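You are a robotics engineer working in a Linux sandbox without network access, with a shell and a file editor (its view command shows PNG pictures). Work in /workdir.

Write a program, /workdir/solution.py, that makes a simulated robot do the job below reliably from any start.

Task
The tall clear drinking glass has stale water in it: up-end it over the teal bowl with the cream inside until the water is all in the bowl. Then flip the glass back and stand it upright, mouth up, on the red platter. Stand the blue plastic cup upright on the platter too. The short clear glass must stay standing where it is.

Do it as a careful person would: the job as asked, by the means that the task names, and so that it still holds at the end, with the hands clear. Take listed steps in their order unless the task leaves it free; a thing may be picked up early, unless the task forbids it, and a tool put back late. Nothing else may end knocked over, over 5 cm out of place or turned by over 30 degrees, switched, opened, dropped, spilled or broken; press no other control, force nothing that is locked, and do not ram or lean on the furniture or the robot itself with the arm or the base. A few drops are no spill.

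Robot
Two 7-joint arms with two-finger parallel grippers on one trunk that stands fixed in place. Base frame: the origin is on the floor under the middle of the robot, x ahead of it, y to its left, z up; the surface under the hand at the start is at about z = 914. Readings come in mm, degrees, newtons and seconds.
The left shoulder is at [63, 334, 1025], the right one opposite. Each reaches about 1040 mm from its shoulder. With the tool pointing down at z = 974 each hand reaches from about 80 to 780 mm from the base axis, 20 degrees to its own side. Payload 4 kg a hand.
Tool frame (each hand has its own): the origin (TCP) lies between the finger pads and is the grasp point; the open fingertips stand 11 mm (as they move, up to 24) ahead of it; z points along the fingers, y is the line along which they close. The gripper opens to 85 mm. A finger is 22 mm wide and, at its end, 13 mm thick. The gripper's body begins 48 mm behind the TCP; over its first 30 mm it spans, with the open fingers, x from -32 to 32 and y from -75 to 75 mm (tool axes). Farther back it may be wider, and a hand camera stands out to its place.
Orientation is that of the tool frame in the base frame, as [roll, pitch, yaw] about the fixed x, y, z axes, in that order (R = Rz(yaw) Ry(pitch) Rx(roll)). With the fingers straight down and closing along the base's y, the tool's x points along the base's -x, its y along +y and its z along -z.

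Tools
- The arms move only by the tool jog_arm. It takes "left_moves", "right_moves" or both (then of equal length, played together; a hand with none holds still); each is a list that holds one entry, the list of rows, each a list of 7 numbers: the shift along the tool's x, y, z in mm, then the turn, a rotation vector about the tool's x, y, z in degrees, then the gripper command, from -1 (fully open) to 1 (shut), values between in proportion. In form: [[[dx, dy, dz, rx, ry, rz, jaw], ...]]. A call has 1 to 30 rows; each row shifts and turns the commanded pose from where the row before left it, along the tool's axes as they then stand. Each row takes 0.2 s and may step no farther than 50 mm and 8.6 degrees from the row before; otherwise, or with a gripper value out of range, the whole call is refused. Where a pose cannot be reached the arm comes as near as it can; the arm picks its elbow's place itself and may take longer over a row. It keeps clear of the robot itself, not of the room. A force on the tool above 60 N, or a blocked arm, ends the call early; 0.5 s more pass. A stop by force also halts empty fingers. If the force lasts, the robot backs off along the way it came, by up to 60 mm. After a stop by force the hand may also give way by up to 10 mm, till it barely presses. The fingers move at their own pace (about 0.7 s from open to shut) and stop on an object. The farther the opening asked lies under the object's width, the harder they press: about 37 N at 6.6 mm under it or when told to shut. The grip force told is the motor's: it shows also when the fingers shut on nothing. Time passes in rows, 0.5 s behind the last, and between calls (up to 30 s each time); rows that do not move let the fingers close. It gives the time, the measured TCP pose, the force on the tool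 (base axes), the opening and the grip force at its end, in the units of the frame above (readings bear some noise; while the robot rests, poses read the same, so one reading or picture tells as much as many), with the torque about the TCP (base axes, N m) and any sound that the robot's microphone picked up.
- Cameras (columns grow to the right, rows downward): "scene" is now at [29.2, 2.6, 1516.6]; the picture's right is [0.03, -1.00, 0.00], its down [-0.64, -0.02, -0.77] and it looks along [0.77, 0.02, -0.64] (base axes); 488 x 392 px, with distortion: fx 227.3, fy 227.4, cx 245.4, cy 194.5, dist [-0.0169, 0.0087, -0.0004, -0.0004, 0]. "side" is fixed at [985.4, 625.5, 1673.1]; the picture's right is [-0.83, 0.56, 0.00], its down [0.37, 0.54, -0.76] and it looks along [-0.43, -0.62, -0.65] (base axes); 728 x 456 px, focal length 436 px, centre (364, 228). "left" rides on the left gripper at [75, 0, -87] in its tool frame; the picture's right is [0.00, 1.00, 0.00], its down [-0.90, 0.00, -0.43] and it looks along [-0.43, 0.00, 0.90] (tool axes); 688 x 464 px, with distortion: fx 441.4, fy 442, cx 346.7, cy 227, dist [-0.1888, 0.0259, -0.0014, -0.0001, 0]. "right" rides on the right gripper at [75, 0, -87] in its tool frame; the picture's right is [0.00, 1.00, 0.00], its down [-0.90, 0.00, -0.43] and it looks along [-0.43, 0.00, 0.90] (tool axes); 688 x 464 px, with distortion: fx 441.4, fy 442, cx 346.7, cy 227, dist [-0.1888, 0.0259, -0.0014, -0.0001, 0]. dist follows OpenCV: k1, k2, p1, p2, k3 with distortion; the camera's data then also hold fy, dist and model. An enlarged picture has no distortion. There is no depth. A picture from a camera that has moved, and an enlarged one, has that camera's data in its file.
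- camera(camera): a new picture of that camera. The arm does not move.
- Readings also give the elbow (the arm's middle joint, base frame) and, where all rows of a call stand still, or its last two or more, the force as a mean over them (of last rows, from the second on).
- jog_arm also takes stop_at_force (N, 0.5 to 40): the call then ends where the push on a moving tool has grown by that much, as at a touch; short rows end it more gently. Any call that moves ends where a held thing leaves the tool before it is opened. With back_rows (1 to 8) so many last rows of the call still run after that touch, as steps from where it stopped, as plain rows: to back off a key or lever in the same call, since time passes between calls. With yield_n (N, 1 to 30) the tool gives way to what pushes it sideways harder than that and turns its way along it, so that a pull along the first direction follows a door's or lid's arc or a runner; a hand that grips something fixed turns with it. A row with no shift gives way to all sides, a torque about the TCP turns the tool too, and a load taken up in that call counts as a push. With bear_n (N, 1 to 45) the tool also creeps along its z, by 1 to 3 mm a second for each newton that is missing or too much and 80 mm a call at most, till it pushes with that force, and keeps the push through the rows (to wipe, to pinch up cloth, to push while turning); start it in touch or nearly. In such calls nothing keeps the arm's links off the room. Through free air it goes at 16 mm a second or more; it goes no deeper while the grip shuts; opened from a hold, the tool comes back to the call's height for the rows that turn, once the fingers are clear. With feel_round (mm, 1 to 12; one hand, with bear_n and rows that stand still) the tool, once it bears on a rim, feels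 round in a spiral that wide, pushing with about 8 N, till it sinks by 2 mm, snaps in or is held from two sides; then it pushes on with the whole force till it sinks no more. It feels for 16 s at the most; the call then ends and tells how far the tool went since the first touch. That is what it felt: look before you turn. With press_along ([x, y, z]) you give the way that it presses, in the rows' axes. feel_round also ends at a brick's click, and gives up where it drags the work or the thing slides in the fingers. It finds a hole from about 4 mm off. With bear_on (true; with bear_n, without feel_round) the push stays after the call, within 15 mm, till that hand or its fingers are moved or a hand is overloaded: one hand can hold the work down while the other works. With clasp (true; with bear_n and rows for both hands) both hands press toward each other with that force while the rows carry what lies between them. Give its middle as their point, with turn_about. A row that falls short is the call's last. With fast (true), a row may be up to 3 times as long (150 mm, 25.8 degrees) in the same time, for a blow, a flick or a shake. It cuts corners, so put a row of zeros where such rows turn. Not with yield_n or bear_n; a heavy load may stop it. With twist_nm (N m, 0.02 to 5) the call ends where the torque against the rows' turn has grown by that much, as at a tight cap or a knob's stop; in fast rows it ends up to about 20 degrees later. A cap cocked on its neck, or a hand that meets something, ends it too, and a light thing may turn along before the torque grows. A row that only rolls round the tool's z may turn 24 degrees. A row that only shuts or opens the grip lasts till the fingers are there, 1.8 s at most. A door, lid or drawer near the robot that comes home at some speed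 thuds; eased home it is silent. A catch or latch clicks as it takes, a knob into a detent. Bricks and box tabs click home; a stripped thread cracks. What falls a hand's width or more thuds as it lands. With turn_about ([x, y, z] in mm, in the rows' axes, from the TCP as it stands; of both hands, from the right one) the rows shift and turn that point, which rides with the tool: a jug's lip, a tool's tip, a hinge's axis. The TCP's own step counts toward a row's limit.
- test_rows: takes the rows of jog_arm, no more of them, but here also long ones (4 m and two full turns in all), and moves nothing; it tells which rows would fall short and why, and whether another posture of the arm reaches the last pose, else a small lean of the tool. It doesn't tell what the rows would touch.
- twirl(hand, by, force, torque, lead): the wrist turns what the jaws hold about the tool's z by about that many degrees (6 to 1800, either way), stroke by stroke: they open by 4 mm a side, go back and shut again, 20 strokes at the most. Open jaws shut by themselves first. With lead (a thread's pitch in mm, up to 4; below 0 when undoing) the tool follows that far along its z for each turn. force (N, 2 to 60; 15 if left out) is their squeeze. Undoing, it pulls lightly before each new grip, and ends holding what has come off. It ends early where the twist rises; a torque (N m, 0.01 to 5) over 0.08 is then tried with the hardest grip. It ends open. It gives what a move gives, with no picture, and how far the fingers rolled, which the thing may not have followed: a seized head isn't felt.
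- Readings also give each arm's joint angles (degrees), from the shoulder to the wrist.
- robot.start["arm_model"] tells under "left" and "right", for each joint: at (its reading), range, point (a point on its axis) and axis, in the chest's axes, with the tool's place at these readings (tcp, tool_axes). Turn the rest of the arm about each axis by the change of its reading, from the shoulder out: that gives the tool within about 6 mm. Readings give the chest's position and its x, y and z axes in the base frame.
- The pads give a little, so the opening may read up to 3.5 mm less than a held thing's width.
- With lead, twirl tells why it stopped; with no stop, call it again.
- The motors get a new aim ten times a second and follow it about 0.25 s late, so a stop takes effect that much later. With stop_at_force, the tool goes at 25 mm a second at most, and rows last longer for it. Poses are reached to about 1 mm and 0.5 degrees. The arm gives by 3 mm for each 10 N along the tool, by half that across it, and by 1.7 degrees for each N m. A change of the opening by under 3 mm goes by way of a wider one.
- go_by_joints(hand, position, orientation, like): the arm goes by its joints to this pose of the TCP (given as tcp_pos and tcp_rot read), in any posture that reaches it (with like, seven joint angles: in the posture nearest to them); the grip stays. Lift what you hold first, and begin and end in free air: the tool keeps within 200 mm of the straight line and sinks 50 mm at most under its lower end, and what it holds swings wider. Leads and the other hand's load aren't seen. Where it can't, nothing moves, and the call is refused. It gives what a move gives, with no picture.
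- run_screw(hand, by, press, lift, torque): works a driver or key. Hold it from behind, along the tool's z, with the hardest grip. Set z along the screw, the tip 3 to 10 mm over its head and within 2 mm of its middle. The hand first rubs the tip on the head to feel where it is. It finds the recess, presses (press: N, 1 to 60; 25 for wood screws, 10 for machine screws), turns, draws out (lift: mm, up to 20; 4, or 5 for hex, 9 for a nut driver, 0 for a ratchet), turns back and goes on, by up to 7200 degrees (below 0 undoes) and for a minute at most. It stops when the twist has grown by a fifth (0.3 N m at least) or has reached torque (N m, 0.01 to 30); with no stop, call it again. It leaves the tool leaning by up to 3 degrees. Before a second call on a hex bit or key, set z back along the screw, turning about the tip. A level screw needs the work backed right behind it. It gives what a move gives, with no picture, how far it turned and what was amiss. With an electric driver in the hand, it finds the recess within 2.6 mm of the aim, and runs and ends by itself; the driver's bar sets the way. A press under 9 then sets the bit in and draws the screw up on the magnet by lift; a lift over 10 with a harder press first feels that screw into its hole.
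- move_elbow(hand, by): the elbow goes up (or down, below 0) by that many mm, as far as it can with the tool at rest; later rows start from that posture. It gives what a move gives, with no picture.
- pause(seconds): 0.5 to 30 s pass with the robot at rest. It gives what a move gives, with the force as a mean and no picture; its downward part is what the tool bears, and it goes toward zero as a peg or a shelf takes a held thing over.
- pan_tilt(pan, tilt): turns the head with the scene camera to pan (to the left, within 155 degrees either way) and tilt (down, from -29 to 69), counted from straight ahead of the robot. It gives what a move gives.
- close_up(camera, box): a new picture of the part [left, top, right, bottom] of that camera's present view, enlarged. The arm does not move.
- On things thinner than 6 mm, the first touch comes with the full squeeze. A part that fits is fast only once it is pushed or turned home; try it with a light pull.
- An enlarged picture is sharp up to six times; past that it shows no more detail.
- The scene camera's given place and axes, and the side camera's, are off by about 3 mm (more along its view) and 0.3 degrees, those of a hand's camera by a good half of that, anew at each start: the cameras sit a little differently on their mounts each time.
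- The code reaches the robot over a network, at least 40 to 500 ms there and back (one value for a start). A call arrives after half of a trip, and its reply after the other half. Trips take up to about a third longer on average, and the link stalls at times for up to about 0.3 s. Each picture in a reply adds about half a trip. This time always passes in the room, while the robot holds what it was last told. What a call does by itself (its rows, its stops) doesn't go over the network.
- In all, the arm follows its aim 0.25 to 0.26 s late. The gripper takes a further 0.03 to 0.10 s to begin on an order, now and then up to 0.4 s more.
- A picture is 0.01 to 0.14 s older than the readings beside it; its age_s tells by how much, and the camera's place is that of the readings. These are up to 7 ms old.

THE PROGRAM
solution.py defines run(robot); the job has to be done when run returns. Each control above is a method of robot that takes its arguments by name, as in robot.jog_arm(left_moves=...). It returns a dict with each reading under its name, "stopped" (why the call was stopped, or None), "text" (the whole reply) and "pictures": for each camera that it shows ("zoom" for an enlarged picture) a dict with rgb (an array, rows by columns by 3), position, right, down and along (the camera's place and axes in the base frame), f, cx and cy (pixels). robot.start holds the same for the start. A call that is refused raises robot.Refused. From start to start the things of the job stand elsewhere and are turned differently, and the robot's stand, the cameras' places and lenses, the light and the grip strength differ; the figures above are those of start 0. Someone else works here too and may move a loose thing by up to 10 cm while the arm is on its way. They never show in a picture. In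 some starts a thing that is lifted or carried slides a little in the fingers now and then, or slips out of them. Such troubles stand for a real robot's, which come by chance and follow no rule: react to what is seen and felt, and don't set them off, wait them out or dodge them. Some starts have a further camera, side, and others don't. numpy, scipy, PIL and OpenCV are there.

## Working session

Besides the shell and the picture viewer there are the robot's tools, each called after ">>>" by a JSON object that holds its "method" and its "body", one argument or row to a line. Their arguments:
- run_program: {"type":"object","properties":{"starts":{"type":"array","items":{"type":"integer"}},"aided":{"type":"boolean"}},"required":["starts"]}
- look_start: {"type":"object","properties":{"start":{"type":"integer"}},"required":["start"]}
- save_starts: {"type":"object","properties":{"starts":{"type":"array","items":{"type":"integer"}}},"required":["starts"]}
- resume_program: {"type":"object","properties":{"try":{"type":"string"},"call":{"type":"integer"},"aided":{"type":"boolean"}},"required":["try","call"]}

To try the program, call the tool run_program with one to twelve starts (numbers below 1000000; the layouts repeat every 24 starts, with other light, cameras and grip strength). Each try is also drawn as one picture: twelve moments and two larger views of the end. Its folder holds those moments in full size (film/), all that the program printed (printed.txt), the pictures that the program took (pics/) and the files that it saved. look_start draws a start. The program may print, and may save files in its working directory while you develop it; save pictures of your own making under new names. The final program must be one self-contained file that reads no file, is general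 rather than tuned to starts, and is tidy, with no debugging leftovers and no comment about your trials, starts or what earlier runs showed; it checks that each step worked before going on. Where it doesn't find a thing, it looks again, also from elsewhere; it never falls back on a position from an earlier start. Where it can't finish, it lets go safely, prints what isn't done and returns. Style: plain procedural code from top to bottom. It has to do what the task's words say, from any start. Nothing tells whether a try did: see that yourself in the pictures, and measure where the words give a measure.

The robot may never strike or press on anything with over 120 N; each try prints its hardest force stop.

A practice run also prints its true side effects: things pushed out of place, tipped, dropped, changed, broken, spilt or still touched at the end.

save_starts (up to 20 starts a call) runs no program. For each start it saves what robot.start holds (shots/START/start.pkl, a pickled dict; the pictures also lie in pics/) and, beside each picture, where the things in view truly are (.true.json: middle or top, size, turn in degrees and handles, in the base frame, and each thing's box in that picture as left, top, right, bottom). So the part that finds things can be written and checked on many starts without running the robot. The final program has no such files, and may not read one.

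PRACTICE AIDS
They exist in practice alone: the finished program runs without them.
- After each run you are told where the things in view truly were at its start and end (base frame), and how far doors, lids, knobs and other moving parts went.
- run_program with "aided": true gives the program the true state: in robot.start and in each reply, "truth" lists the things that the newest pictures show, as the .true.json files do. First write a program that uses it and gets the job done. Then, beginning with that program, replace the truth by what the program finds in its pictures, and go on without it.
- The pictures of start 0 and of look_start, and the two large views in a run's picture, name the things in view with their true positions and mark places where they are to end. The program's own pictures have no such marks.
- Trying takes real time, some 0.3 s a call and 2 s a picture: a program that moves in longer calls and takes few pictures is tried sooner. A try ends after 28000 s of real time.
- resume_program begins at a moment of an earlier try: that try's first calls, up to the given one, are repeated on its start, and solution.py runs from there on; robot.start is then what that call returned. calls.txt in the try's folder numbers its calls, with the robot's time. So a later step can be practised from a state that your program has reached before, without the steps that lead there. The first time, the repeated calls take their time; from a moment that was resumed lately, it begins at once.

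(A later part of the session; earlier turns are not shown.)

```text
        held cup in tool [-14.4  -0.2  22.4] tilt 0 
 117.4 place:set_jaw r [677.7  59.9 996.3   0.   47.9  -0.2] q[ 26  46 -36  70  70  57 -81] F[ 0.2 -1.3  0. ] o84.9 g0.1 
        held cup in tool [-14.4  -0.2  22.4] tilt 0 
 119.3 place:jog r [ 638.7   59.7 1038.2    0.1   47.8   -0.2] q[ 27  40 -37  73  67  61 -81] F[-0.1 -0.1  0.1] o84.9 g0.1 
 121.0 place:jog r [ 635.6   58.4 1092.1    0.1   48.3    0.4] q[ 27  38 -38  67  62  66 -74] F[ 0.2 -0.4 -0.9] o84.9 g0.1 
 123.5 run:jog r [ 635.2   58.  1192.9    0.2   20.    -0. ] q[  36   29  -29   83   91   62 -100] F[-0.6  0.1  0. ] o84.9 g0.0 
 129.9 run:swing r [ 334.6 -319.6 1204.4   38.1   20.     0.2] q[ 56 -66  33 129  19  40  12] F[ 0.9 -0.8 -0.2] o84.9 g0.0 
DONE

start 9: the program ran to its end; ended at 165 s after 90 calls; force stops 0; side effects: none; picture: runs/007_start9/film.png
truly, at the start (base frame, mm): water glass middle [453.0, -99.0, 974.0], turned -135.0 degrees; soup bowl middle [561.0, -208.0, 944.0], turned -121.0 degrees; red platter middle [757.0, 134.0, 933.0], turned -135.0 degrees; plastic cup middle [600.0, -27.0, 964.0], turned 38.0 degrees; short glass middle [778.0, -155.0, 957.0], turned -135.0 degrees
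truly, at the end (base frame, mm): water glass middle [804.0, 190.0, 980.0], turned -143.0 degrees; soup bowl middle [561.0, -208.0, 944.0], turned -121.0 degrees; red platter middle [757.0, 134.0, 933.0], turned -135.0 degrees; plastic cup middle [718.0, 96.0, 970.0], turned 42.0 degrees; short glass middle [778.0, -155.0, 957.0], turned -135.0 degrees
truly, parts that move: wide top drawer slides from 0 (shut) to 453 (open) mm: 0 at the start, 0 to 0 on the way, 0 at the end
93.8   44.8   19.8   -0.1] q[ -8   4 -20 114  83 -30 -68] F[ 0.3  0.4 -0.6] o85.3 g0.1 
 127.9 pick:jog r [ 561.1  -62.8 1084.2   45.5   35.2    0.3] q[ -4  12 -23 113 106 -20 -87] F[0.1 0.1 0.3] o85.3 g0.1 
 131.0 pick:jog r [ 563.2  -65.4 1026.    44.6   34.9   -0.3] q[ -2  17 -21 120  72 -19 -49] F[ 0.4 -0.4  0. ] o85.3 g0.0 
 133.5 pick:jog r [596.6 -29.8 988.2  44.9  35.   -0.1] q[  8  26 -14 115  56 -19 -35] F[-0.5 -1.1 -0.2] o85.3 g0.1 
 135.1 pick:set_jaw r [596.4 -29.6 989.   45.2  35.2   0.3] q[  7  26 -15 115  57 -18 -36] F[ 0.   0.4 -0.1] o70.3 g30.5 
        held cup in tool [-17.5   0.1  18.6] tilt 0 
 137.8 pick:jog r [ 596.4  -30.5 1095.1   44.8   34.8   -0.2] q[  3  16 -20 106 116 -17 -99] F[ 0.4 -0.2  0.2] o69.4 g26.6 
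        held cup in tool [-13.7   0.   17.3] tilt 1 
 139.4 run:pick r [ 596.4  -30.6 1094.8   44.8   34.8   -0.2] q[  3  16 -20 106 116 -17 -99] F[-0.1  0.1  0.3] o69.4 g26.9 
        held cup in tool [-14.2  -0.1  17.8] tilt 1 
set down [714.6  91.6 996.   45.   35.    0. ] 143.99173299856034
 142.4 place:jog r [ 714.4   91.8 1094.1   45.2   35.1    0. ] q[  29   34    4   75  134  -24 -128] F[-1.  -0.5  0.1] o69.4 g26.3 
        held cup in tool [-14.5   0.3  17.8] tilt 2 
set down [714.6  91.6 996.   45.   35.    0. ] 143.99
 145.3 place:jog r [ 715.5   91.5 1016.6   45.1   35.1    0. ] q[  21   39  -10   81  128  -12 -113] F[-1.1  0.6 -1.1] o69.4 g26.6 
        held cup in tool [-14.    0.   17.6] tilt 2 
 148.7 place:jog r [714.3  93.  991.9  44.5  34.6  -0.2] q[  16   42  -19   83  125   -5 -107] F[-0.3 -0.6  0. ] o69.4 g26.5 stopped in row 13 (right hand): the force on the tool changed by as much as was asked; the commanded pose now lies on the row's line, as far along as the tool got
        held cup in tool [-13.7   0.4  16.9] tilt 1 
 150.1 place:set_jaw r [714.3  93.  992.1  44.9  35.    0.3] q[  17   42  -17   83  125   -6 -108] F[-0.2 -0.3 -0.4] o84.7 g0.1 
        held cup in tool [-15.4   0.6  16.6] tilt 0 
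 152.3 place:jog r [ 680.7   57.3 1029.6   45.3   35.     0.2] q[  13   34  -19   90  123   -8 -106] F[ 0.3  0.9 -0.8] o84.7 g0.0 
 154.2 place:jog r [ 678.4   56.9 1089.7   45.    34.7   -0.2] q[  23   28   -3   86  129  -19 -118] F[0.4 0.7 0. ] o84.7 g0.1 
 157.5 run:jog r [ 679.5   56.6 1193.4   44.5   20.5   -0.2] q[  2  26 -32  88 113  -7 -96] F[-1.2 -0.2  0.1] o84.7 g0.1 
 164.4 run:swing r [ 335.1 -320.6 1205.8   38.1   20.     0.1] q[ 56 -66  33 129  19  41  13] F[ 0.1  0.6 -0.5] o84.7 g0.0 
DONE

start 10: the program ran to its end; ended at 112 s after 51 calls; force stops 1, the hardest at 85 N; side effects: water glass n5 was dropped, not set down; picture: runs/007_start10/film.png
truly, at the start (base frame, mm): water glass middle [453.0, -99.0, 974.0], turned -135.0 degrees; soup bowl middle [621.0, -196.0, 944.0], turned 161.0 degrees; red platter middle [757.0, 134.0, 933.0], turned -135.0 degrees; plastic cup middle [549.0, 25.0, 964.0], turned 125.0 degrees; short glass middle [778.0, -155.0, 957.0], turned -135.0 degrees
truly, at the end (base frame, mm): water glass middle [745.0, 85.0, 980.0], turned -165.0 degrees; soup bowl middle [621.0, -196.0, 944.0], turned 161.0 degrees; red platter middle [757.0, 134.0, 933.0], turned -135.0 degrees; plastic cup middle [549.0, 25.0, 964.0], turned 125.0 degrees; short glass middle [778.0, -155.0, 957.0], turned -135.0 degrees; beaded riser middle [1068.0, 33.0, 968.0], turned -135.0 degrees; wide top drawer middle [743.0, 81.0, 758.0], slid to 0.0 (shut 0.0, open 453.0); paper towel middle [1093.0, 239.0, 937.0]; paper towel middle [983.0, 375.0, 914.0]
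truly, parts that move: wide top drawer slides from 0 (shut) to 453 (open) mm: 0 at the start, 0 to 0 on the way, 0 at the end
set down [ 793.8  170.8 1006.    45.    24.     0. ] -867.2269097131586
  90.7 place:jog r [ 738.6   72.8 1120.    45.5   24.1    0.2] q[ 176  -40  136   81  176   -5 -147] F[ 0.5  1.4 -1.6] o64.8 g43.2  right hand out of reach, approached as far as the arm can: row 1 (row 1: joint 1, 5 at its end (1 is at the shoulder); short by 7.0 mm and 0.0 degrees) stops so far: 1, the hardest at 85 N
        held glass in tool [-21.8   0.3  14.9] tilt 1 
  92.5 place:jog r [ 742.    76.  1112.5   46.2   23.8    0.5] q[ 175  -41  135   81  176   -4 -146] F[-0.4 -0.6 -2. ] o64.8 g42.9  right hand out of reach, approached as far as the arm can: row 5 (row 5: joint 1, 5 at its end (1 is at the shoulder); short by 5.0 mm and 1.0 degrees) stops so far: 1, the hardest at 85 N
        held glass in tool [-21.3  -0.4  14.8] tilt 1 
  94.2 place:jog r [ 743.8   80.  1105.6   46.9   23.5    0.9] q[ 175  -43  134   81  176   -4 -145] F[-0.2 -0.3 -2.7] o64.8 g43.3  right hand out of reach, approached as far as the arm can: row 4 (row 4: joint 1, 5 at its end (1 is at the shoulder); short by 5.0 mm and 0.0 degrees) stops so far: 1, the hardest at 85 N
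        held glass in tool [-21.4  -0.1  14.9] tilt 1 
  95.8 place:set_jaw r [ 743.9   79.8 1105.6   46.9   23.5    0.9] q[ 175  -43  134   81  176   -4 -145] F[-0.2  0.2 -0.6] o85.1 g0.1  heard: thud stops so far: 1, the hardest at 85 N
        held glass in tool [-112.2    1.2   54.4] tilt 2 
  97.1 place:jog r [ 744.2   81.9 1100.8   46.9   23.5    0.9] q[ 175  -43  134   81  176   -3 -144] F[ 0.  -0.5 -0.3] o85.1 g0.0  right hand out of reach, approached as far as the arm can: row 2 (row 2: joint 1, 5 at its end (1 is at the shoulder); short by 7.0 mm and 0.0 degrees) stops so far: 1, the hardest at 85 N
  98.6 place:jog r [ 744.6   83.  1101.    46.9   23.5    0.9] q[ 176  -43  134   81  176   -3 -144] F[ 0.6 -0.5 -0.5] o85.1 g0.1  right hand out of reach, approached as far as the arm can: row 1 (row 1: joint 1, 5 at its end (1 is at the shoulder); short by 6.0 mm and 1.0 degrees) stops so far: 1, the hardest at 85 N
UNFINISHED Unfinished('no grip')
 109.9 <module>:run r [ 744.6   83.1 1100.9   46.9   23.5    0.9] q[ 176  -43  134   81  176   -3 -144] F[ 0.1  0.  -0.1] o85.1 g0.1  stops so far: 1, the hardest at 85 N
[('water glass', [745.0, 85.0, 980.0], 0), ('soup bowl', [621.0, -196.0, 944.0], 0), ('red platter', [757.0, 134.0, 933.0], 0), ('plastic cup', [549.0, 25.0, 964.0], 0), ('short glass', [778.0, -155.0, 957.0], 0)]

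start 11: the program ran to its end; ended at 125 s after 76 calls; force stops 0; side effects: none; picture: runs/007_start11/film.png
truly, at the start (base frame, mm): water glass middle [417.0, -134.0, 974.0], turned -135.0 degrees; soup bowl middle [564.0, -240.0, 944.0], turned -117.0 degrees; red platter middle [643.0, 97.0, 933.0], turned 124.0 degrees; plastic cup middle [392.0, -17.0, 964.0], turned -101.0 degrees; short glass middle [742.0, -191.0, 957.0], turned -135.0 degrees
truly, at the end (base frame, mm): water glass middle [689.0, 71.0, 980.0], turned -150.0 degrees; soup bowl middle [564.0, -240.0, 944.0], turned -116.0 degrees; red platter middle [643.0, 97.0, 933.0], turned 124.0 degrees; plastic cup middle [597.0, 125.0, 970.0], turned -103.0 degrees; short glass middle [742.0, -191.0, 957.0], turned -135.0 degrees
truly, parts that move: wide top drawer slides from 0 (shut) to 453 (open) mm: 0 at the start, 0 to 0 on the way, 0 at the end
lt 0 
 100.4 pick:jog r [ 459.3  -14.4 1094.2   14.9   48.1   -0.3] q[ 73   5  22 108  36  38 -59] F[-0.6 -0.3 -0.3] o71.5 g35.0  hardest press of base, trunk or arm so far: 51 N stops so far: 1
        held cup in tool [-15.4   0.5  22.7] tilt 1 
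 102.0 run:pick r [ 459.6  -14.2 1093.7   14.9   48.1   -0.3] q[ 73   5  22 108  36  38 -59] F[ 0.2  0.4 -0.5] o71.5 g35.0  hardest press of base, trunk or arm so far: 51 N stops so far: 1
        held cup in tool [-16.    0.6  22.8] tilt 1 
set down [594.2 124.1 996.   15.   48.    0. ] 143.99253953500744
 105.5 place:jog r [ 594.6  123.8 1093.4   15.1   47.7    0.1] q[ 58  31  15  72  21  44 -44] F[ 0.   0.8 -0.3] o71.5 g34.7  hardest press of base, trunk or arm so far: 51 N stops so far: 1
        held cup in tool [-15.1   0.   23.3] tilt 0 
set down [594.2 124.1 996.   15.   48.    0. ] 143.99257072674303
 107.8 place:jog r [ 594.4  124.  1017.3   15.    47.9   -0.1] q[ 60  34  18  81  23  32 -50] F[-0.2  0.5 -1.4] o71.5 g35.2  hardest press of base, trunk or arm so far: 51 N stops so far: 1
        held cup in tool [-15.5  -0.1  22.8] tilt 0 
 110.6 place:jog r [593.9 124.6 997.6  14.7  48.3   0.2] q[ 61  36  18  82  23  30 -52] F[-0.7  0.6  1.3] o71.5 g34.2 stopped in row 11 (right hand): the force on the tool changed by as much as was asked; the commanded pose now lies on the row's line, as far along as the tool got hardest press of base, trunk or arm so far: 51 N stops so far: 1
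        held cup in tool [-16.    0.5  22.7] tilt 0 
 112.0 place:set_jaw r [593.9 124.6 997.6  14.7  48.3   0.2] q[ 61  36  18  82  23  30 -52] F[-0.2  1.6  1.3] o85.4 g0.1  hardest press of base, trunk or arm so far: 51 N stops so far: 1
        held cup in tool [-16.    0.5  22.7] tilt 0 
 114.0 place:jog r [ 556.3  113.8 1038.8   15.1   47.8   -0.3] q[ 65  29  20  86  25  34 -53] F[-0.3 -0.2  0.2] o85.4 g0.0  hardest press of base, trunk or arm so far: 51 N stops so far: 1
 115.7 place:jog r [ 554.1  112.9 1090.8   14.7   48.2   -0.1] q[ 64  26  18  79  23  43 -48] F[0.1 0.1 0.4] o85.4 g0.0  hardest press of base, trunk or arm so far: 51 N stops so far: 1
 118.1 run:jog r [ 553.7  113.1 1194.    14.9   20.1    0. ] q[ 94  23  49  95  66  24 -94] F[0.7 0.4 0.1] o85.4 g0.1  hardest press of base, trunk or arm so far: 51 N stops so far: 1
 124.2 run:swing r [ 334.8 -320.2 1204.8   38.1   19.9    0. ] q[ 56 -66  33 129  20  40  12] F[ 0.4 -0.8 -0.2] o85.4 g0.0  hardest press of base, trunk or arm so far: 51 N stops so far: 1
DONE

start 12: the program ran to its end; ended at 137 s after 76 calls; force stops 0; side effects: none; picture: runs/007_start12/film.png
truly, at the start (base frame, mm): water glass middle [488.0, -64.0, 974.0], turned -135.0 degrees; soup bowl middle [647.0, -194.0, 944.0], turned 136.0 degrees; red platter middle [792.0, 170.0, 933.0], turned -135.0 degrees; plastic cup middle [705.0, -73.0, 964.0], turned 58.0 degrees; short glass middle [813.0, -120.0, 957.0], turned -135.0 degrees
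truly, at the end (base frame, mm): water glass middle [832.0, 211.0, 980.0], turned -163.0 degrees; soup bowl middle [647.0, -194.0, 944.0], turned 136.0 degrees; red platter middle [792.0, 170.0, 933.0], turned -135.0 degrees; plastic cup middle [751.0, 131.0, 970.0], turned 58.0 degrees; short glass middle [813.0, -120.0, 957.0], turned -135.0 degrees
truly, parts that move: wide top drawer slides from 0 (shut) to 453 (open) mm: 0 at the start, 0 to 0 on the way, 0 at the end
wing r [ 666.   -95.6 1194.6   30.    19.7    0.1] q[-17  15 -39 104  50  -7 -38] F[-0.7 -0.3  1. ] o84.7 g0.0 
 104.6 pick:jog r [ 664.6  -95.1 1083.6   30.3   48.2    0. ] q[-21  34 -63  87  46  38 -23] F[ 0.5  0.6 -0.2] o84.7 g0.0 
 106.6 pick:jog r [ 668.9  -95.5 1034.    29.7   48.2    0. ] q[-18  35 -56  92  51  30 -29] F[ 0.4 -0.7  0.4] o85.3 g0.1 
 108.8 pick:jog r [701.4 -75.7 991.   29.6  47.9  -0.2] q[-11  41 -49  89  57  27 -34] F[-0.5 -0.7  0.7] o84.8 g0.0 
 110.6 pick:set_jaw r [701.3 -75.5 991.1  29.7  47.9  -0.2] q[-11  41 -49  89  57  27 -34] F[ 0.1 -0.2  0. ] o70.7 g29.2 
        held cup in tool [-14.9  -0.4  23.1] tilt 0 
 112.8 pick:jog r [ 701.6  -74.9 1093.6   30.3   48.2    0. ] q[-15  38 -61  77  47  43 -21] F[ 0.1  0.6 -0.7] o70.7 g28.4 
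        held cup in tool [-14.5  -0.8  22.8] tilt 1 
 114.3 run:pick r [ 701.5  -74.8 1093.2   30.5   48.2    0.1] q[-15  38 -61  77  47  43 -21] F[ 0.1 -0.1 -0.4] o70.7 g28.8 
        held cup in tool [-14.8  -0.6  23.2] tilt 1 
set down [748.9 128.4 996.   30.   48.    0. ] 143.97749849951444
 117.8 place:jog r [ 750.2  127.7 1093.1   29.9   47.8   -0.1] q[ 21  53 -49  40  54  58 -24] F[ 0.7 -0.3 -0.1] o70.7 g28.7 
        held cup in tool [-14.9  -0.1  23.1] tilt 0 
set down [748.9 128.4 996.   30.   48.    0. ] 143.99255643804202
 120.3 place:jog r [ 749.5  127.9 1016.    29.9   47.8   -0.1] q[ 18  55 -47  52  58  47 -33] F[ 0.2  0.4 -0.2] o70.7 g28.7 
        held cup in tool [-14.7  -1.   23.1] tilt 0 
 123.1 place:jog r [747.4 128.4 997.   29.6  47.8  -0.3] q[ 18  55 -45  55  59  44 -35] F[ 0.2 -0.1  0. ] o70.7 g28.6 stopped in row 11 (right hand): the force on the tool changed by as much as was asked; the commanded pose now lies on the row's line, as far along as the tool got
        held cup in tool [-14.9  -0.6  23. ] tilt 0 
 124.5 place:set_jaw r [747.7 129.3 997.2  29.8  48.3   0. ] q[ 18  56 -45  54  58  45 -34] F[-0.1 -0.3  0.2] o85.3 g0.0 
        held cup in tool [-15.3   0.2  22.8] tilt 0 
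 126.5 place:jog r [ 714.7  108.1 1039.8   30.3   48.     0. ] q[ 15  48 -46  61  56  46 -36] F[ 0.4  0.1 -0.4] o85.3 g0.0 
 128.3 place:jog r [ 711.8  108.1 1089.7   29.9   48.     0.1] q[ 16  46 -48  55  53  52 -31] F[-0.7  0.8 -0.2] o85.3 g0.0 
 130.8 run:jog r [ 711.7  105.6 1195.1   29.9   20.    -0.1] q[ 21  30 -25  80  88  16 -81] F[-0.6 -0.9 -0.5] o85.3 g0.0 
 136.5 run:swing r [ 335.2 -319.7 1204.9   38.    20.    -0.1] q[ 56 -65  33 129  19  40  13] F[-0.2  0.1  0.3] o85.3 g0.0 
DONE

start 13: the program ran to its end; ended at 161 s after 76 calls; force stops 0; side effects: none; picture: runs/007_start13/film.png
truly, at the start (base frame, mm): water glass middle [488.0, -64.0, 974.0], turned -135.0 degrees; soup bowl middle [651.0, -146.0, 944.0], turned -132.0 degrees; red platter middle [792.0, 170.0, 933.0], turned -135.0 degrees; plastic cup middle [533.0, 42.0, 964.0], turned -27.0 degrees; short glass middle [813.0, -120.0, 957.0], turned -135.0 degrees
truly, at the end (base frame, mm): water glass middle [832.0, 210.0, 980.0], turned -178.0 degrees; soup bowl middle [651.0, -146.0, 944.0], turned -132.0 degrees; red platter middle [792.0, 170.0, 933.0], turned -135.0 degrees; plastic cup middle [752.0, 130.0, 970.0], turned -27.0 degrees; short glass middle [813.0, -120.0, 957.0], turned -135.0 degrees
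truly, parts that move: wide top drawer slides from 0 (shut) to 453 (open) mm: 0 at the start, 0 to 0 on the way, 0 at the end
1193.7   59.9   19.8   -0.1] q[ -7   5 -22 113  91 -41 -70] F[-0.6 -0.4 -0.9] o85.4 g0.0 
 115.8 pick:jog r [ 506.    -5.3 1085.5   60.2   34.9    0.1] q[ -1  12 -22 113 108 -30 -82] F[ 0.6 -1.   0. ] o85.4 g0.1 
 119.4 pick:jog r [ 506.1   -2.6 1022.7   60.    35.3   -0.1] q[ -1  19 -25 119  87 -24 -57] F[ 0.5 -0.1 -0.2] o85.4 g0.2 
 122.3 pick:jog r [531.9  38.8 990.   60.1  34.9   0.3] q[  4  27 -25 115  72 -20 -42] F[-0.3 -0.3  0.4] o85.4 g0.0 
 124.1 pick:set_jaw r [531.5  38.7 990.4  60.1  34.9   0.2] q[  4  27 -25 115  72 -20 -42] F[0.3 0.6 0.9] o71.2 g42.4 
        held cup in tool [-19.3   0.6  18.5] tilt 0 
 126.6 pick:jog r [ 531.    38.9 1094.6   59.9   35.3   -0.1] q[  7  16 -21 105 116 -25 -94] F[-0.2  0.  -0.4] o71.2 g42.6 
        held cup in tool [-19.6   0.1  18.4] tilt 1 
 128.5 run:pick r [ 531.1   39.2 1094.6   60.    35.3    0. ] q[  7  16 -21 105 116 -25 -94] F[ 0.   0.7 -0.4] o71.2 g42.9 
        held cup in tool [-19.3  -0.3  18.8] tilt 1 
set down [750.4 126.9 996.   60.   35.    0. ] 144.0
 133.4 place:jog r [ 751.9  126.1 1096.8   59.7   34.7   -0.3] q[  22   46   -3   53  136  -42 -120] F[-0.3 -0.3  0.1] o71.2 g42.8 
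        held cup in tool [-19.5  -0.3  18.9] tilt 1 
set down [750.4 126.9 996.   60.   35.    0. ] 143.9845920733024
 138.1 place:jog r [ 749.4  127.2 1014.5   60.1   35.     0.3] q[  19   49   -9   61  132  -32 -109] F[ 0.6 -0.4 -0.5] o71.2 g42.9 
        held cup in tool [-19.1   0.5  19. ] tilt 0 
 141.1 place:jog r [749.9 127.  996.9  60.1  34.9   0.3] q[  18   50  -10   63  130  -31 -106] F[ 0.1 -0.1  0.8] o71.2 g42.6 stopped in row 11 (right hand): the force on the tool changed by as much as was asked; the commanded pose now lies on the row's line, as far along as the tool got
        held cup in tool [-20.    0.4  18.4] tilt 0 
 142.8 place:set_jaw r [749.9 127.  996.9  60.1  34.9   0.3] q[  18   50  -10   63  130  -31 -106] F[ 0.  -0.2  0. ] o85.1 g0.1 
        held cup in tool [-20.    0.4  18.4] tilt 0 
 145.1 place:jog r [ 726.1   86.2 1029.6   60.    35.2   -0.3] q[  14   44  -11   70  128  -32 -103] F[-0.8  0.2  0.1] o85.1 g0.0 
 147.6 place:jog r [ 725.6   83.4 1091.5   60.2   35.3   -0.2] q[  16   40   -7   64  133  -40 -112] F[ 0.1 -0.1  0.7] o85.1 g0.1 
 151.0 run:jog r [ 725.8   82.4 1193.6   59.8   19.7    0.1] q[  7  36 -20  68 118 -34 -97] F[ 0.  -1.1 -0.3] o85.1 g0.1 
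 159.7 run:swing r [ 335.2 -319.5 1205.1   38.    19.9   -0.3] q[ 56 -66  33 129  19  40  12] F[0.3 0.2 0.1] o85.1 g0.1 
DONE
```

```bash
cd /workdir; ls; ls dev runs; wc -l dev/*.py; cat dev/a_head.py
```

```text
dev
mm.py
mont.py
pics
runs
shots
solution.py
start0
summ.py
dev:
a_head.py
b_motion.py
base.py
c_aided.py
cab.py
e1.py
e2.py
grip.py
k1.py
k2.py
k3.py
kin.py
log.py
shape.py
t_plan.py
util.py

runs:
003_start0
004_start0
005_start2
005_start6
006_start4
006_start6
007_start0
007_start1
007_start10
007_start11
007_start12
007_start13
007_start2
007_start3
007_start5
007_start7
007_start8
007_start9
   47 dev/a_head.py
  327 dev/b_motion.py
   37 dev/base.py
   95 dev/c_aided.py
   13 dev/cab.py
   28 dev/e1.py
   33 dev/e2.py
   20 dev/grip.py
   12 dev/k1.py
   56 dev/k2.py
   33 dev/k3.py
   22 dev/kin.py
   16 dev/log.py
   11 dev/shape.py
   23 dev/t_plan.py
    6 dev/util.py
  779 total
"""Empty the tall glass into the bowl, then stand it and the blue cup on the platter.

Lengths are in mm and angles in degrees, in the base frame. A pose is
[x, y, z, heading, pitch, roll]: the TCP, the way the fingers point (pitch counts
downward) and the turn about them, with the hand's camera on top at roll 0.
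"""
import itertools

import cv2
import numpy as np
from scipy.spatial.transform import Rotation

COUNTER = 914.0
PLATTER_FLOOR = COUNTER + 6
SIDE = {"left": 1, "right": -1}
OPEN, SHUT = -1.0, 1.0

# Radius at the foot, radius at the rim and height of each thing.
SHAPE = {
    "glass": (28.0, 34.0, 120.0),
    "cup": (28.5, 36.5, 100.0),
    "short glass": (30.0, 36.0, 85.0),
    "bowl": (35.0, 68.5, 59.0),
    "platter": (100.0, 165.0, 38.0),
}
GRIP_HEIGHT = {"glass": 86.0, "cup": 76.0}
GRIP_PITCHES = {"glass": (15, 24), "cup": (35, 48)}
GRIP_AHEAD = 4.0

# The hand and wrist as balls [x, y, z, radius] in the tool frame.
HAND = np.array(
    [(0, s * y, z, r) for s in (1, -1)
     for y, z, r in ((48, 2, 14), (52, -22, 17), (61, -42, 17), (57, -78, 18), (20, -72, 27))]
    + [(-42, 0, -100, 24), (79, 0, -97, 23), (56, 25, -157, 27), (56, -25, -157, 27)]
    + [(0, 0, z, 43) for z in (-125, -160, -195, -230, -265)] + [(0, 0, -309, 55)], float)
WRIST_BACK = 309.0
HEADROOM, TRUNK_ZONE = COUNTER + 435, 385.0
GATE_HEIGHT = COUNTER + 280
ELBOW_SEEDS = ((0, 15, 0, 120, 0, -30, 0.0), (60, -35, 55, 125, -40, -20, 30), (90, -75, 60, 120, 30, 45, 0))
WATCH_POSE = {"left": (400, 350, 1215, -55, 20, 0), "right": (335, -320, 1205, 38, 20, 0)}
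WATCH_POSTURE = {"left": (70, -60, 58, 112, 0, 52, 53), "right": (57, -66, 32, 129, 20, 41, 12)}


class Unfinished(Exception):
    """A step could not be done."""
```

```bash
cd /workdir; cat dev/b_motion.py
```

```text
# ---------------------------------------------------------------- poses and kinematics

def axes_of(poses):
    """Tool axes (as columns) of one pose or of an array of poses."""
    h, p, r = np.moveaxis(np.radians(np.asarray(poses, float)[..., 3:]), -1, 0)
    z = np.stack([np.cos(h) * np.cos(p), np.sin(h) * np.cos(p), -np.sin(p)], -1)
    up = np.stack([np.cos(h) * np.sin(p), np.sin(h) * np.sin(p), np.cos(p)], -1)
    x = up * np.cos(r)[..., None] + np.cross(z, up) * np.sin(r)[..., None]
    return np.stack([x, np.cross(z, x), z], -1)


def shifted(pose, back=0.0, up=0.0):
    """The pose drawn back (level, against its heading) and raised."""
    h = np.radians(pose[3])
    return np.asarray(pose, float) + [-back * np.cos(h), -back * np.sin(h), up, 0, 0, 0]


def at_height(pose, z):
    return shifted(pose, up=z - pose[2])


def tool(job, hand):
    """Measured TCP and tool axes."""
    now = job["now"]
    return (np.array(now[hand + "_tcp_pos"], float),
            Rotation.from_euler("xyz", now[hand + "_tcp_rot"], degrees=True).as_matrix())


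def pose_now(job, hand):
    """Measured pose, with its roll counted like that of the last commanded one."""
    tcp, axes = tool(job, hand)
    pose = np.array([*tcp, np.degrees(np.arctan2(axes[1, 2], axes[0, 2])),
                     -np.degrees(np.arcsin(axes[2, 2])), 0])
    x = axes_of(pose).T @ axes[:, 0]
    aim = job["aim"][hand][5]
    pose[5] = aim + (np.degrees(np.arctan2(x[1], x[0])) - aim + 180) % 360 - 180
    return pose


def joints_now(job, hand):
    return np.array(job["now"][hand + "_joint angles"], float)


def chain(job, hand, joints):
    """Joint places, joint axes, TCP and tool axes for an array of postures."""
    model = job["robot"].start["arm_model"][hand]
    turn = np.tile(np.array(job["now"]["chest axes"], float).T, (len(joints), 1, 1))
    shift = np.tile(np.array(job["now"]["chest position"], float), (len(joints), 1))
    places, spins = [], []
    for i, (point, axis) in enumerate(zip(np.array(model["point"]), np.array(model["axis"]))):
        places.append(turn @ point + shift)
        spins.append(turn @ axis)
        cross = np.cross(np.eye(3), axis / np.linalg.norm(axis))
        angle = np.radians(joints[:, i] - model["at"][i])[:, None, None]
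        turn = turn @ (np.eye(3) + np.sin(angle) * cross + (1 - np.cos(angle)) * (cross @ cross))
        shift = places[-1] - turn @ point
    return (np.stack(places, 1), np.stack(spins, 1), turn @ np.array(model["tcp"]) + shift,
            turn @ np.array(model["tool_axes"]).T)


def solve(job, hand, joints, poses, rounds):
    """Postures near the given ones that reach the poses, and their spare travel (-1: no reach)."""
    low, high = np.array(job["robot"].start["arm_model"][hand]["range"]).T
    wanted = axes_of(poses)
    for i in range(rounds + 1):
        places, spins, tcp, axes = chain(job, hand, joints)
        error = np.hstack([(poses[:, :3] - tcp) / 300,
                           Rotation.from_matrix(wanted @ axes.transpose(0, 2, 1)).as_rotvec()])
        if i < rounds:
            slope = np.concatenate([np.cross(spins, tcp[:, None] - places) / 300, spins], 2)
            step = (slope @ np.linalg.solve(slope.transpose(0, 2, 1) @ slope + 0.002 * np.eye(6),
                                            error[..., None]))[..., 0]
            step *= np.minimum(1, 0.35 / (np.abs(step).max(1, keepdims=True) + 1e-9))
            joints = np.clip(joints + np.degrees(step), low + 2, high - 2)
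    spare = np.minimum(joints - low, high - joints).min(1)
    return joints, np.where((np.linalg.norm(error, axis=1) < 0.01) & arm_fits(places), spare, -1)


def arm_balls(places):
    """Middles of balls along the upper arm and the forearm."""
    share = np.linspace(0, 1, 7)[:, None]
    return np.concatenate([places[:, a, None] * (1 - share) + places[:, b, None] * share
                           for a, b in ((1, 3), (3, 5))], 1)


def arm_fits(places):
    """Whether the arm keeps off the head's post, over the things and under the wall cupboards."""
    x, y, z = np.moveaxis(arm_balls(places), -1, 0)
    return ~((np.hypot(x, y) < 105) | ((z > HEADROOM) & (x - np.maximum(y, 0) > TRUNK_ZONE))
             | ((z < COUNTER + 130) & (x > TRUNK_ZONE - 100))).any(1)


# ---------------------------------------------------------------- planning

def clearance(job, hand, poses, without=None):
    """Least gap between the hand at these poses and the counter, the things and the other hand."""
    balls = poses[..., None, :3] + np.einsum("...ij,kj->...ki", axes_of(poses), HAND[:, :3])
    gap = balls[..., 2] - COUNTER
    for name, thing in job["things"].items():
        if name != without:
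            _, radius, height = SHAPE[name]
            aside = np.linalg.norm(balls[..., :2] - thing["at"][:2], axis=-1) - radius
            above = balls[..., 2] - thing["at"][2] - height
            gap = np.minimum(gap, np.hypot(np.maximum(aside, 0), np.maximum(above, 0)))
    idle = np.array(WATCH_POSE[other(hand)], float)
    for back in (0, 100, 200):
        middle = idle[:3] - back * axes_of(idle)[:, 2]
        gap = np.minimum(gap, np.linalg.norm(balls - middle, axis=-1) - 110)
    return (gap - HAND[:, 3]).min(-1)


def between(paths, steps):
    """The paths with more poses filled in along each leg."""
    share = (np.arange(1, steps + 1) / steps)[:, None]
    legs = paths[:, :-1, None] * (1 - share) + paths[:, 1:, None] * share
    return legs.reshape(len(paths), -1, 6)


def follow(job, hand, joints, paths):
    """End postures and least spare travel of the joints along paths of poses."""
    spare = np.full(len(paths), 99.0)
    joints = np.array(np.broadcast_to(joints, (len(paths), 7)))
    for poses in paths.transpose(1, 0, 2):
        joints, left = solve(job, hand, joints, poses, 4)
        spare = np.minimum(spare, left)
    return joints, spare


def rate(job, hand, joints, paths, bonus, name):
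    """Score of each path (below zero: unusable) and the posture in which it ends."""
    dense = between(paths, 4)
    gap = clearance(job, hand, dense, name).min(1)
    score = np.where(gap > 6, 100 + np.minimum(gap, 28) + bonus, -1000)
    ends = np.array(np.broadcast_to(joints, (len(paths), 7)))
    usable = score > 0
    if usable.any():
        ends[usable], spare = follow(job, hand, ends[usable], dense[usable])
        score[usable] += np.where(spare > 2.5, 0.8 * np.minimum(spare, 20), -1000)
    return score, ends


def other(hand):
    return "left" if hand == "right" else "right"


def headings(hand, outward, inward):
    return -SIDE[hand] * np.arange(-outward, inward + 1, 7.5)


def carry_height(job, name):
    """TCP height at which the held thing passes over the others."""
    tops = [thing["at"][2] + SHAPE[n][2] for n, thing in job["things"].items() if n not in (name, "glass")]
    return max(tops) + 20 + GRIP_HEIGHT[name]


def grip_pose(name, at, heading, pitch):
    """Pose in which the hand grips the thing that stands at this place."""
    return shifted([at[0], at[1], at[2] + GRIP_HEIGHT[name], heading, pitch, 0], back=GRIP_AHEAD)


def way_in(grip):
    """Poses that lead from over the things down to a grip: hover, near, grip."""
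    pitch = np.radians(grip[4])
    return np.array([shifted(grip, 62 * np.cos(pitch), 95), shifted(grip, 58 * np.cos(pitch), 58 * np.sin(pitch)), grip])


def pour_paths(job, hand, pitch):
    """Candidate ways to up-end the glass with its lip over the bowl."""
    rolls = np.array([0, 35, 62, 75, 90, 105, 120, 135, 150, 165, 178.0])
    upright = np.array([0, 0, 0, 0, pitch, 0.0])
    axis = axes_of(upright).T @ [0, 0, 1]
    mouth = axes_of(upright).T @ [GRIP_AHEAD, 0, SHAPE["glass"][2] - GRIP_HEIGHT["glass"]]
    bowl = job["things"]["bowl"]["at"]
    choices = list(itertools.product(headings(hand, 30, 67.5), (1, -1), (6, 16)))
    paths = np.zeros((len(choices), len(rolls), 6))
    for path, (heading, way, short) in zip(paths, choices):
        path[:, 3], path[:, 5] = heading, way * rolls
        path[:, 4] = np.interp(rolls, [105, 178], [pitch, short - pitch])
    axes = axes_of(paths)
    along, middle = axes @ axis, axes @ mouth
    down = along * along[..., 2:] - [0, 0, 1]
    down[:, 0] = down[:, 1] * [1, 1, 0]
    down /= np.linalg.norm(down, axis=-1, keepdims=True)
    lip = middle + SHAPE["glass"][1] * down * np.interp(rolls, [120, 165], [1, 0])[:, None]
    paths[..., :2] = bowl[:2] - lip[..., :2] - 14 * along[..., :2]
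    bottom = np.minimum(middle[..., 2], middle[..., 2] - SHAPE["glass"][2] * along[..., 2])
    bottom -= SHAPE["glass"][1] * np.sqrt(np.maximum(1 - along[..., 2] ** 2, 0))
    paths[..., 2] = bowl[2] + SHAPE["bowl"][2] + 20 - bottom
    for _ in range(16):
        foot = paths[..., :3] + middle - 95 * along
        tight = clearance(job, hand, paths, "glass") < 16
        for name in ("cup", "short glass"):
            at = job["things"][name]["at"]
            tight |= ((np.linalg.norm(foot[..., :2] - at[:2], axis=-1) < 105)
                      & (paths[..., 2] + bottom < at[2] + SHAPE[name][2] + 15))
        paths[..., 2] += 5 * tight
    drop = (paths[..., 2] + lip[..., 2])[:, 3:6].max(1) - bowl[2] - SHAPE["bowl"][2]
    tilt = np.degrees(np.arccos(along[:, -1, 2]))
    return paths, -0.5 * drop + 0.6 * (tilt - 180)


def plan_pour(job, hand, joints, start, pitch):
    """Best way from the start pose to the bowl and through the pour, and its score."""
    pours, bonus = pour_paths(job, hand, pitch)
    over = pours[:, :1].copy()
    over[..., 2] = np.maximum(over[..., 2], carry_height(job, "glass"))
    paths = np.concatenate([np.broadcast_to(start, over.shape), (start + over) / 2, over, pours], 1)
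    score, _ = rate(job, hand, joints, paths, bonus - 0.04 * np.abs(over[:, 0, 3] - start[3]), "glass")
    return paths[score.argmax(), 2:], score.max()


def free_spots(job, name):
    """Places on the platter's flat floor, each with a bonus for the room that it leaves."""
    platter = job["things"]["platter"]
    turn = Rotation.from_euler("z", platter["turn"], degrees=True).as_matrix()
    ring = np.radians(np.arange(0, 360, 30))
    offsets = np.column_stack([56 * np.cos(ring), 43 * np.sin(ring), 0 * ring]) @ turn.T
    spots = [*platter["at"][:2], PLATTER_FLOOR] + offsets
    if name == "glass":
        away = platter["at"][:2] - job["things"]["cup"]["at"][:2]
        beyond = offsets[:, :2] @ away / np.linalg.norm(away)
        bonus = 0.6 * np.minimum(beyond, 30) + 0.3 * np.linalg.norm(offsets, axis=1) - 30
        return zip(spots[beyond > -15], bonus[beyond > -15])
    apart = np.linalg.norm(spots[:, :2] - job["things"]["glass"]["at"][:2], axis=1)
    return zip(spots[apart > 84], 0.5 * (np.minimum(apart[apart > 84], 104) - 104))


def plan_set_down(job, hand, joints, start, name, pitch):
    """Best way from the start pose to a spot on the platter and off it again, and its score."""
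    paths, bonus = [], []
    for (spot, room), heading in itertools.product(free_spots(job, name), headings(hand, 30, 75)[::2]):
        hover, near, grip = way_in(grip_pose(name, spot, heading, pitch))
        over = at_height(grip, start[2])
        halfway = (start + over) / 2
        if name == "cup":
            glass = job["things"]["glass"]["at"][:2]
            if np.linalg.norm(start[:2] - spot[:2]) > 60:
                halfway[:2] = spot[:2] + 0.6 * (spot[:2] - glass)
            route = between(np.array([[start, halfway, over]]), 12)[0]
            if np.linalg.norm(route[:, :2] - glass, axis=1).min() < 82:
                continue
        paths.append([start, halfway, over, grip, near, hover])
        bonus.append(room - 0.05 * abs(heading - start[3]))
    if not paths:
        return None, -1000
    score, _ = rate(job, hand, joints, np.array(paths), np.array(bonus), name)
    return np.array(paths[score.argmax()][1:]), score.max()


def gate_over(pose):
    """Pose in free air, over the given one, to and from which the arm swings by its joints."""
    return np.array([pose[0], pose[1], GATE_HEIGHT, pose[3], 20, 0])


def plan_grip(job, hand, name):
    """Best grip of the thing from which this hand can do the rest of its errand, and the posture to come in."""
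    at = job["things"][name]["at"]
    grips = [grip_pose(name, at, heading, pitch)
             for pitch in GRIP_PITCHES[name] for heading in headings(hand, 30, 97.5)]
    paths = np.array([[gate_over(way_in(g)[0]), *way_in(g), at_height(g, carry_height(job, name))] for g in grips])
    wrist = paths[:, 0, :2] - WRIST_BACK * axes_of(paths[:, 0])[:, :2, 2] - [63, 334 * SIDE[hand]]
    bearing = -SIDE[hand] * np.degrees(np.arctan2(wrist[:, 1], wrist[:, 0]))
    seeds = np.concatenate([seed + np.outer(bearing, np.eye(7)[0]) for seed in np.array(ELBOW_SEEDS)])
    paths = np.tile(paths, (len(ELBOW_SEEDS), 1, 1))
    postures, spare = solve(job, hand, seeds, paths[:, 0], 40)
    bonus = np.where(spare > 6, -0.02 * np.abs(postures - joints_now(job, hand)).max(1), -1000)
    score, lifted = rate(job, hand, postures, paths, bonus, name)
    plans = []
    for i in np.argsort(-score):
        if score[i] > 0 and len(plans) < 5:
            start, pitch = paths[i, -1], paths[i, -1, 4]
            onward = [plan_set_down(job, hand, lifted[i], start, name, pitch)[1]]
            if name == "glass" and not job["poured"] and onward[0] > 0:
                onward.append(plan_pour(job, hand, lifted[i], start, pitch)[1])
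            if min(onward) > 0:
                plans.append((score[i] + 0.7 * sum(onward), i))
    if not plans:
        return None
    best = max(plans)[1]
    return paths[best, 3], postures[best]


# ---------------------------------------------------------------- moving

def rows_along(job, hand, poses, jaw, step, turn):
    """Rows of jog_arm from the present pose through the given ones, easing in and out."""
    keys = np.vstack([pose_now(job, hand), np.atleast_2d(poses)])
    legs = np.diff(keys, axis=0)
    lengths = np.maximum(np.linalg.norm(legs[:, :3], axis=1) / step, np.linalg.norm(legs[:, 3:], axis=1) / turn)
    marks = np.concatenate([[0], np.cumsum(lengths + 1e-6)])
    count = int(np.ceil(marks[-1])) + 2
    speed = np.minimum(np.minimum(np.arange(1, count + 1), np.arange(count, 0, -1)), 2.5)
    times = np.concatenate([[0], np.cumsum(speed) / speed.sum() * marks[-1]])
    dense = np.column_stack([np.interp(times, marks, column) for column in keys.T])
    axes = axes_of(dense)
    shifts = np.einsum("nji,nj->ni", axes[:-1], np.diff(dense[:, :3], axis=0))
    turns = Rotation.from_matrix(axes[:-1].transpose(0, 2, 1) @ axes[1:]).as_rotvec(degrees=True)
    return np.column_stack([shifts, turns, np.full(count, jaw)]).tolist()


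def jog(job, hand, poses, step=25.0, turn=5.0, **options):
    """Move through the poses. Gives why the move was stopped, or None."""
    rows = rows_along(job, hand, poses, job["jaw"][hand], step, turn)
    job["aim"][hand] = np.atleast_2d(poses)[-1]
    for part in np.array_split(rows, int(np.ceil(len(rows) / 30))):
        job["now"] = job["robot"].jog_arm(**{hand + "_moves": [part.tolist()]}, **options)
        log(job, hand)
        if job["now"]["stopped"]:
            return job["now"]["stopped"]
    return None


def set_jaw(job, hand, jaw):
    job["jaw"][hand] = jaw
    job["now"] = job["robot"].jog_arm(**{hand + "_moves": [[[0, 0, 0, 0, 0, 0, jaw]] * 3]})
    log(job, hand)


def swing(job, hand, pose, posture):
    """Take the empty hand to a pose in free air, in the given posture."""
    angles = Rotation.from_matrix(axes_of(pose)).as_euler("xyz", degrees=True)
    job["now"] = job["robot"].go_by_joints(hand=hand, position=[float(v) for v in pose[:3]],
                                           orientation=angles.tolist(), like=[float(v) for v in posture])
    job["aim"][hand] = np.array(pose, float)
    log(job, hand)
```

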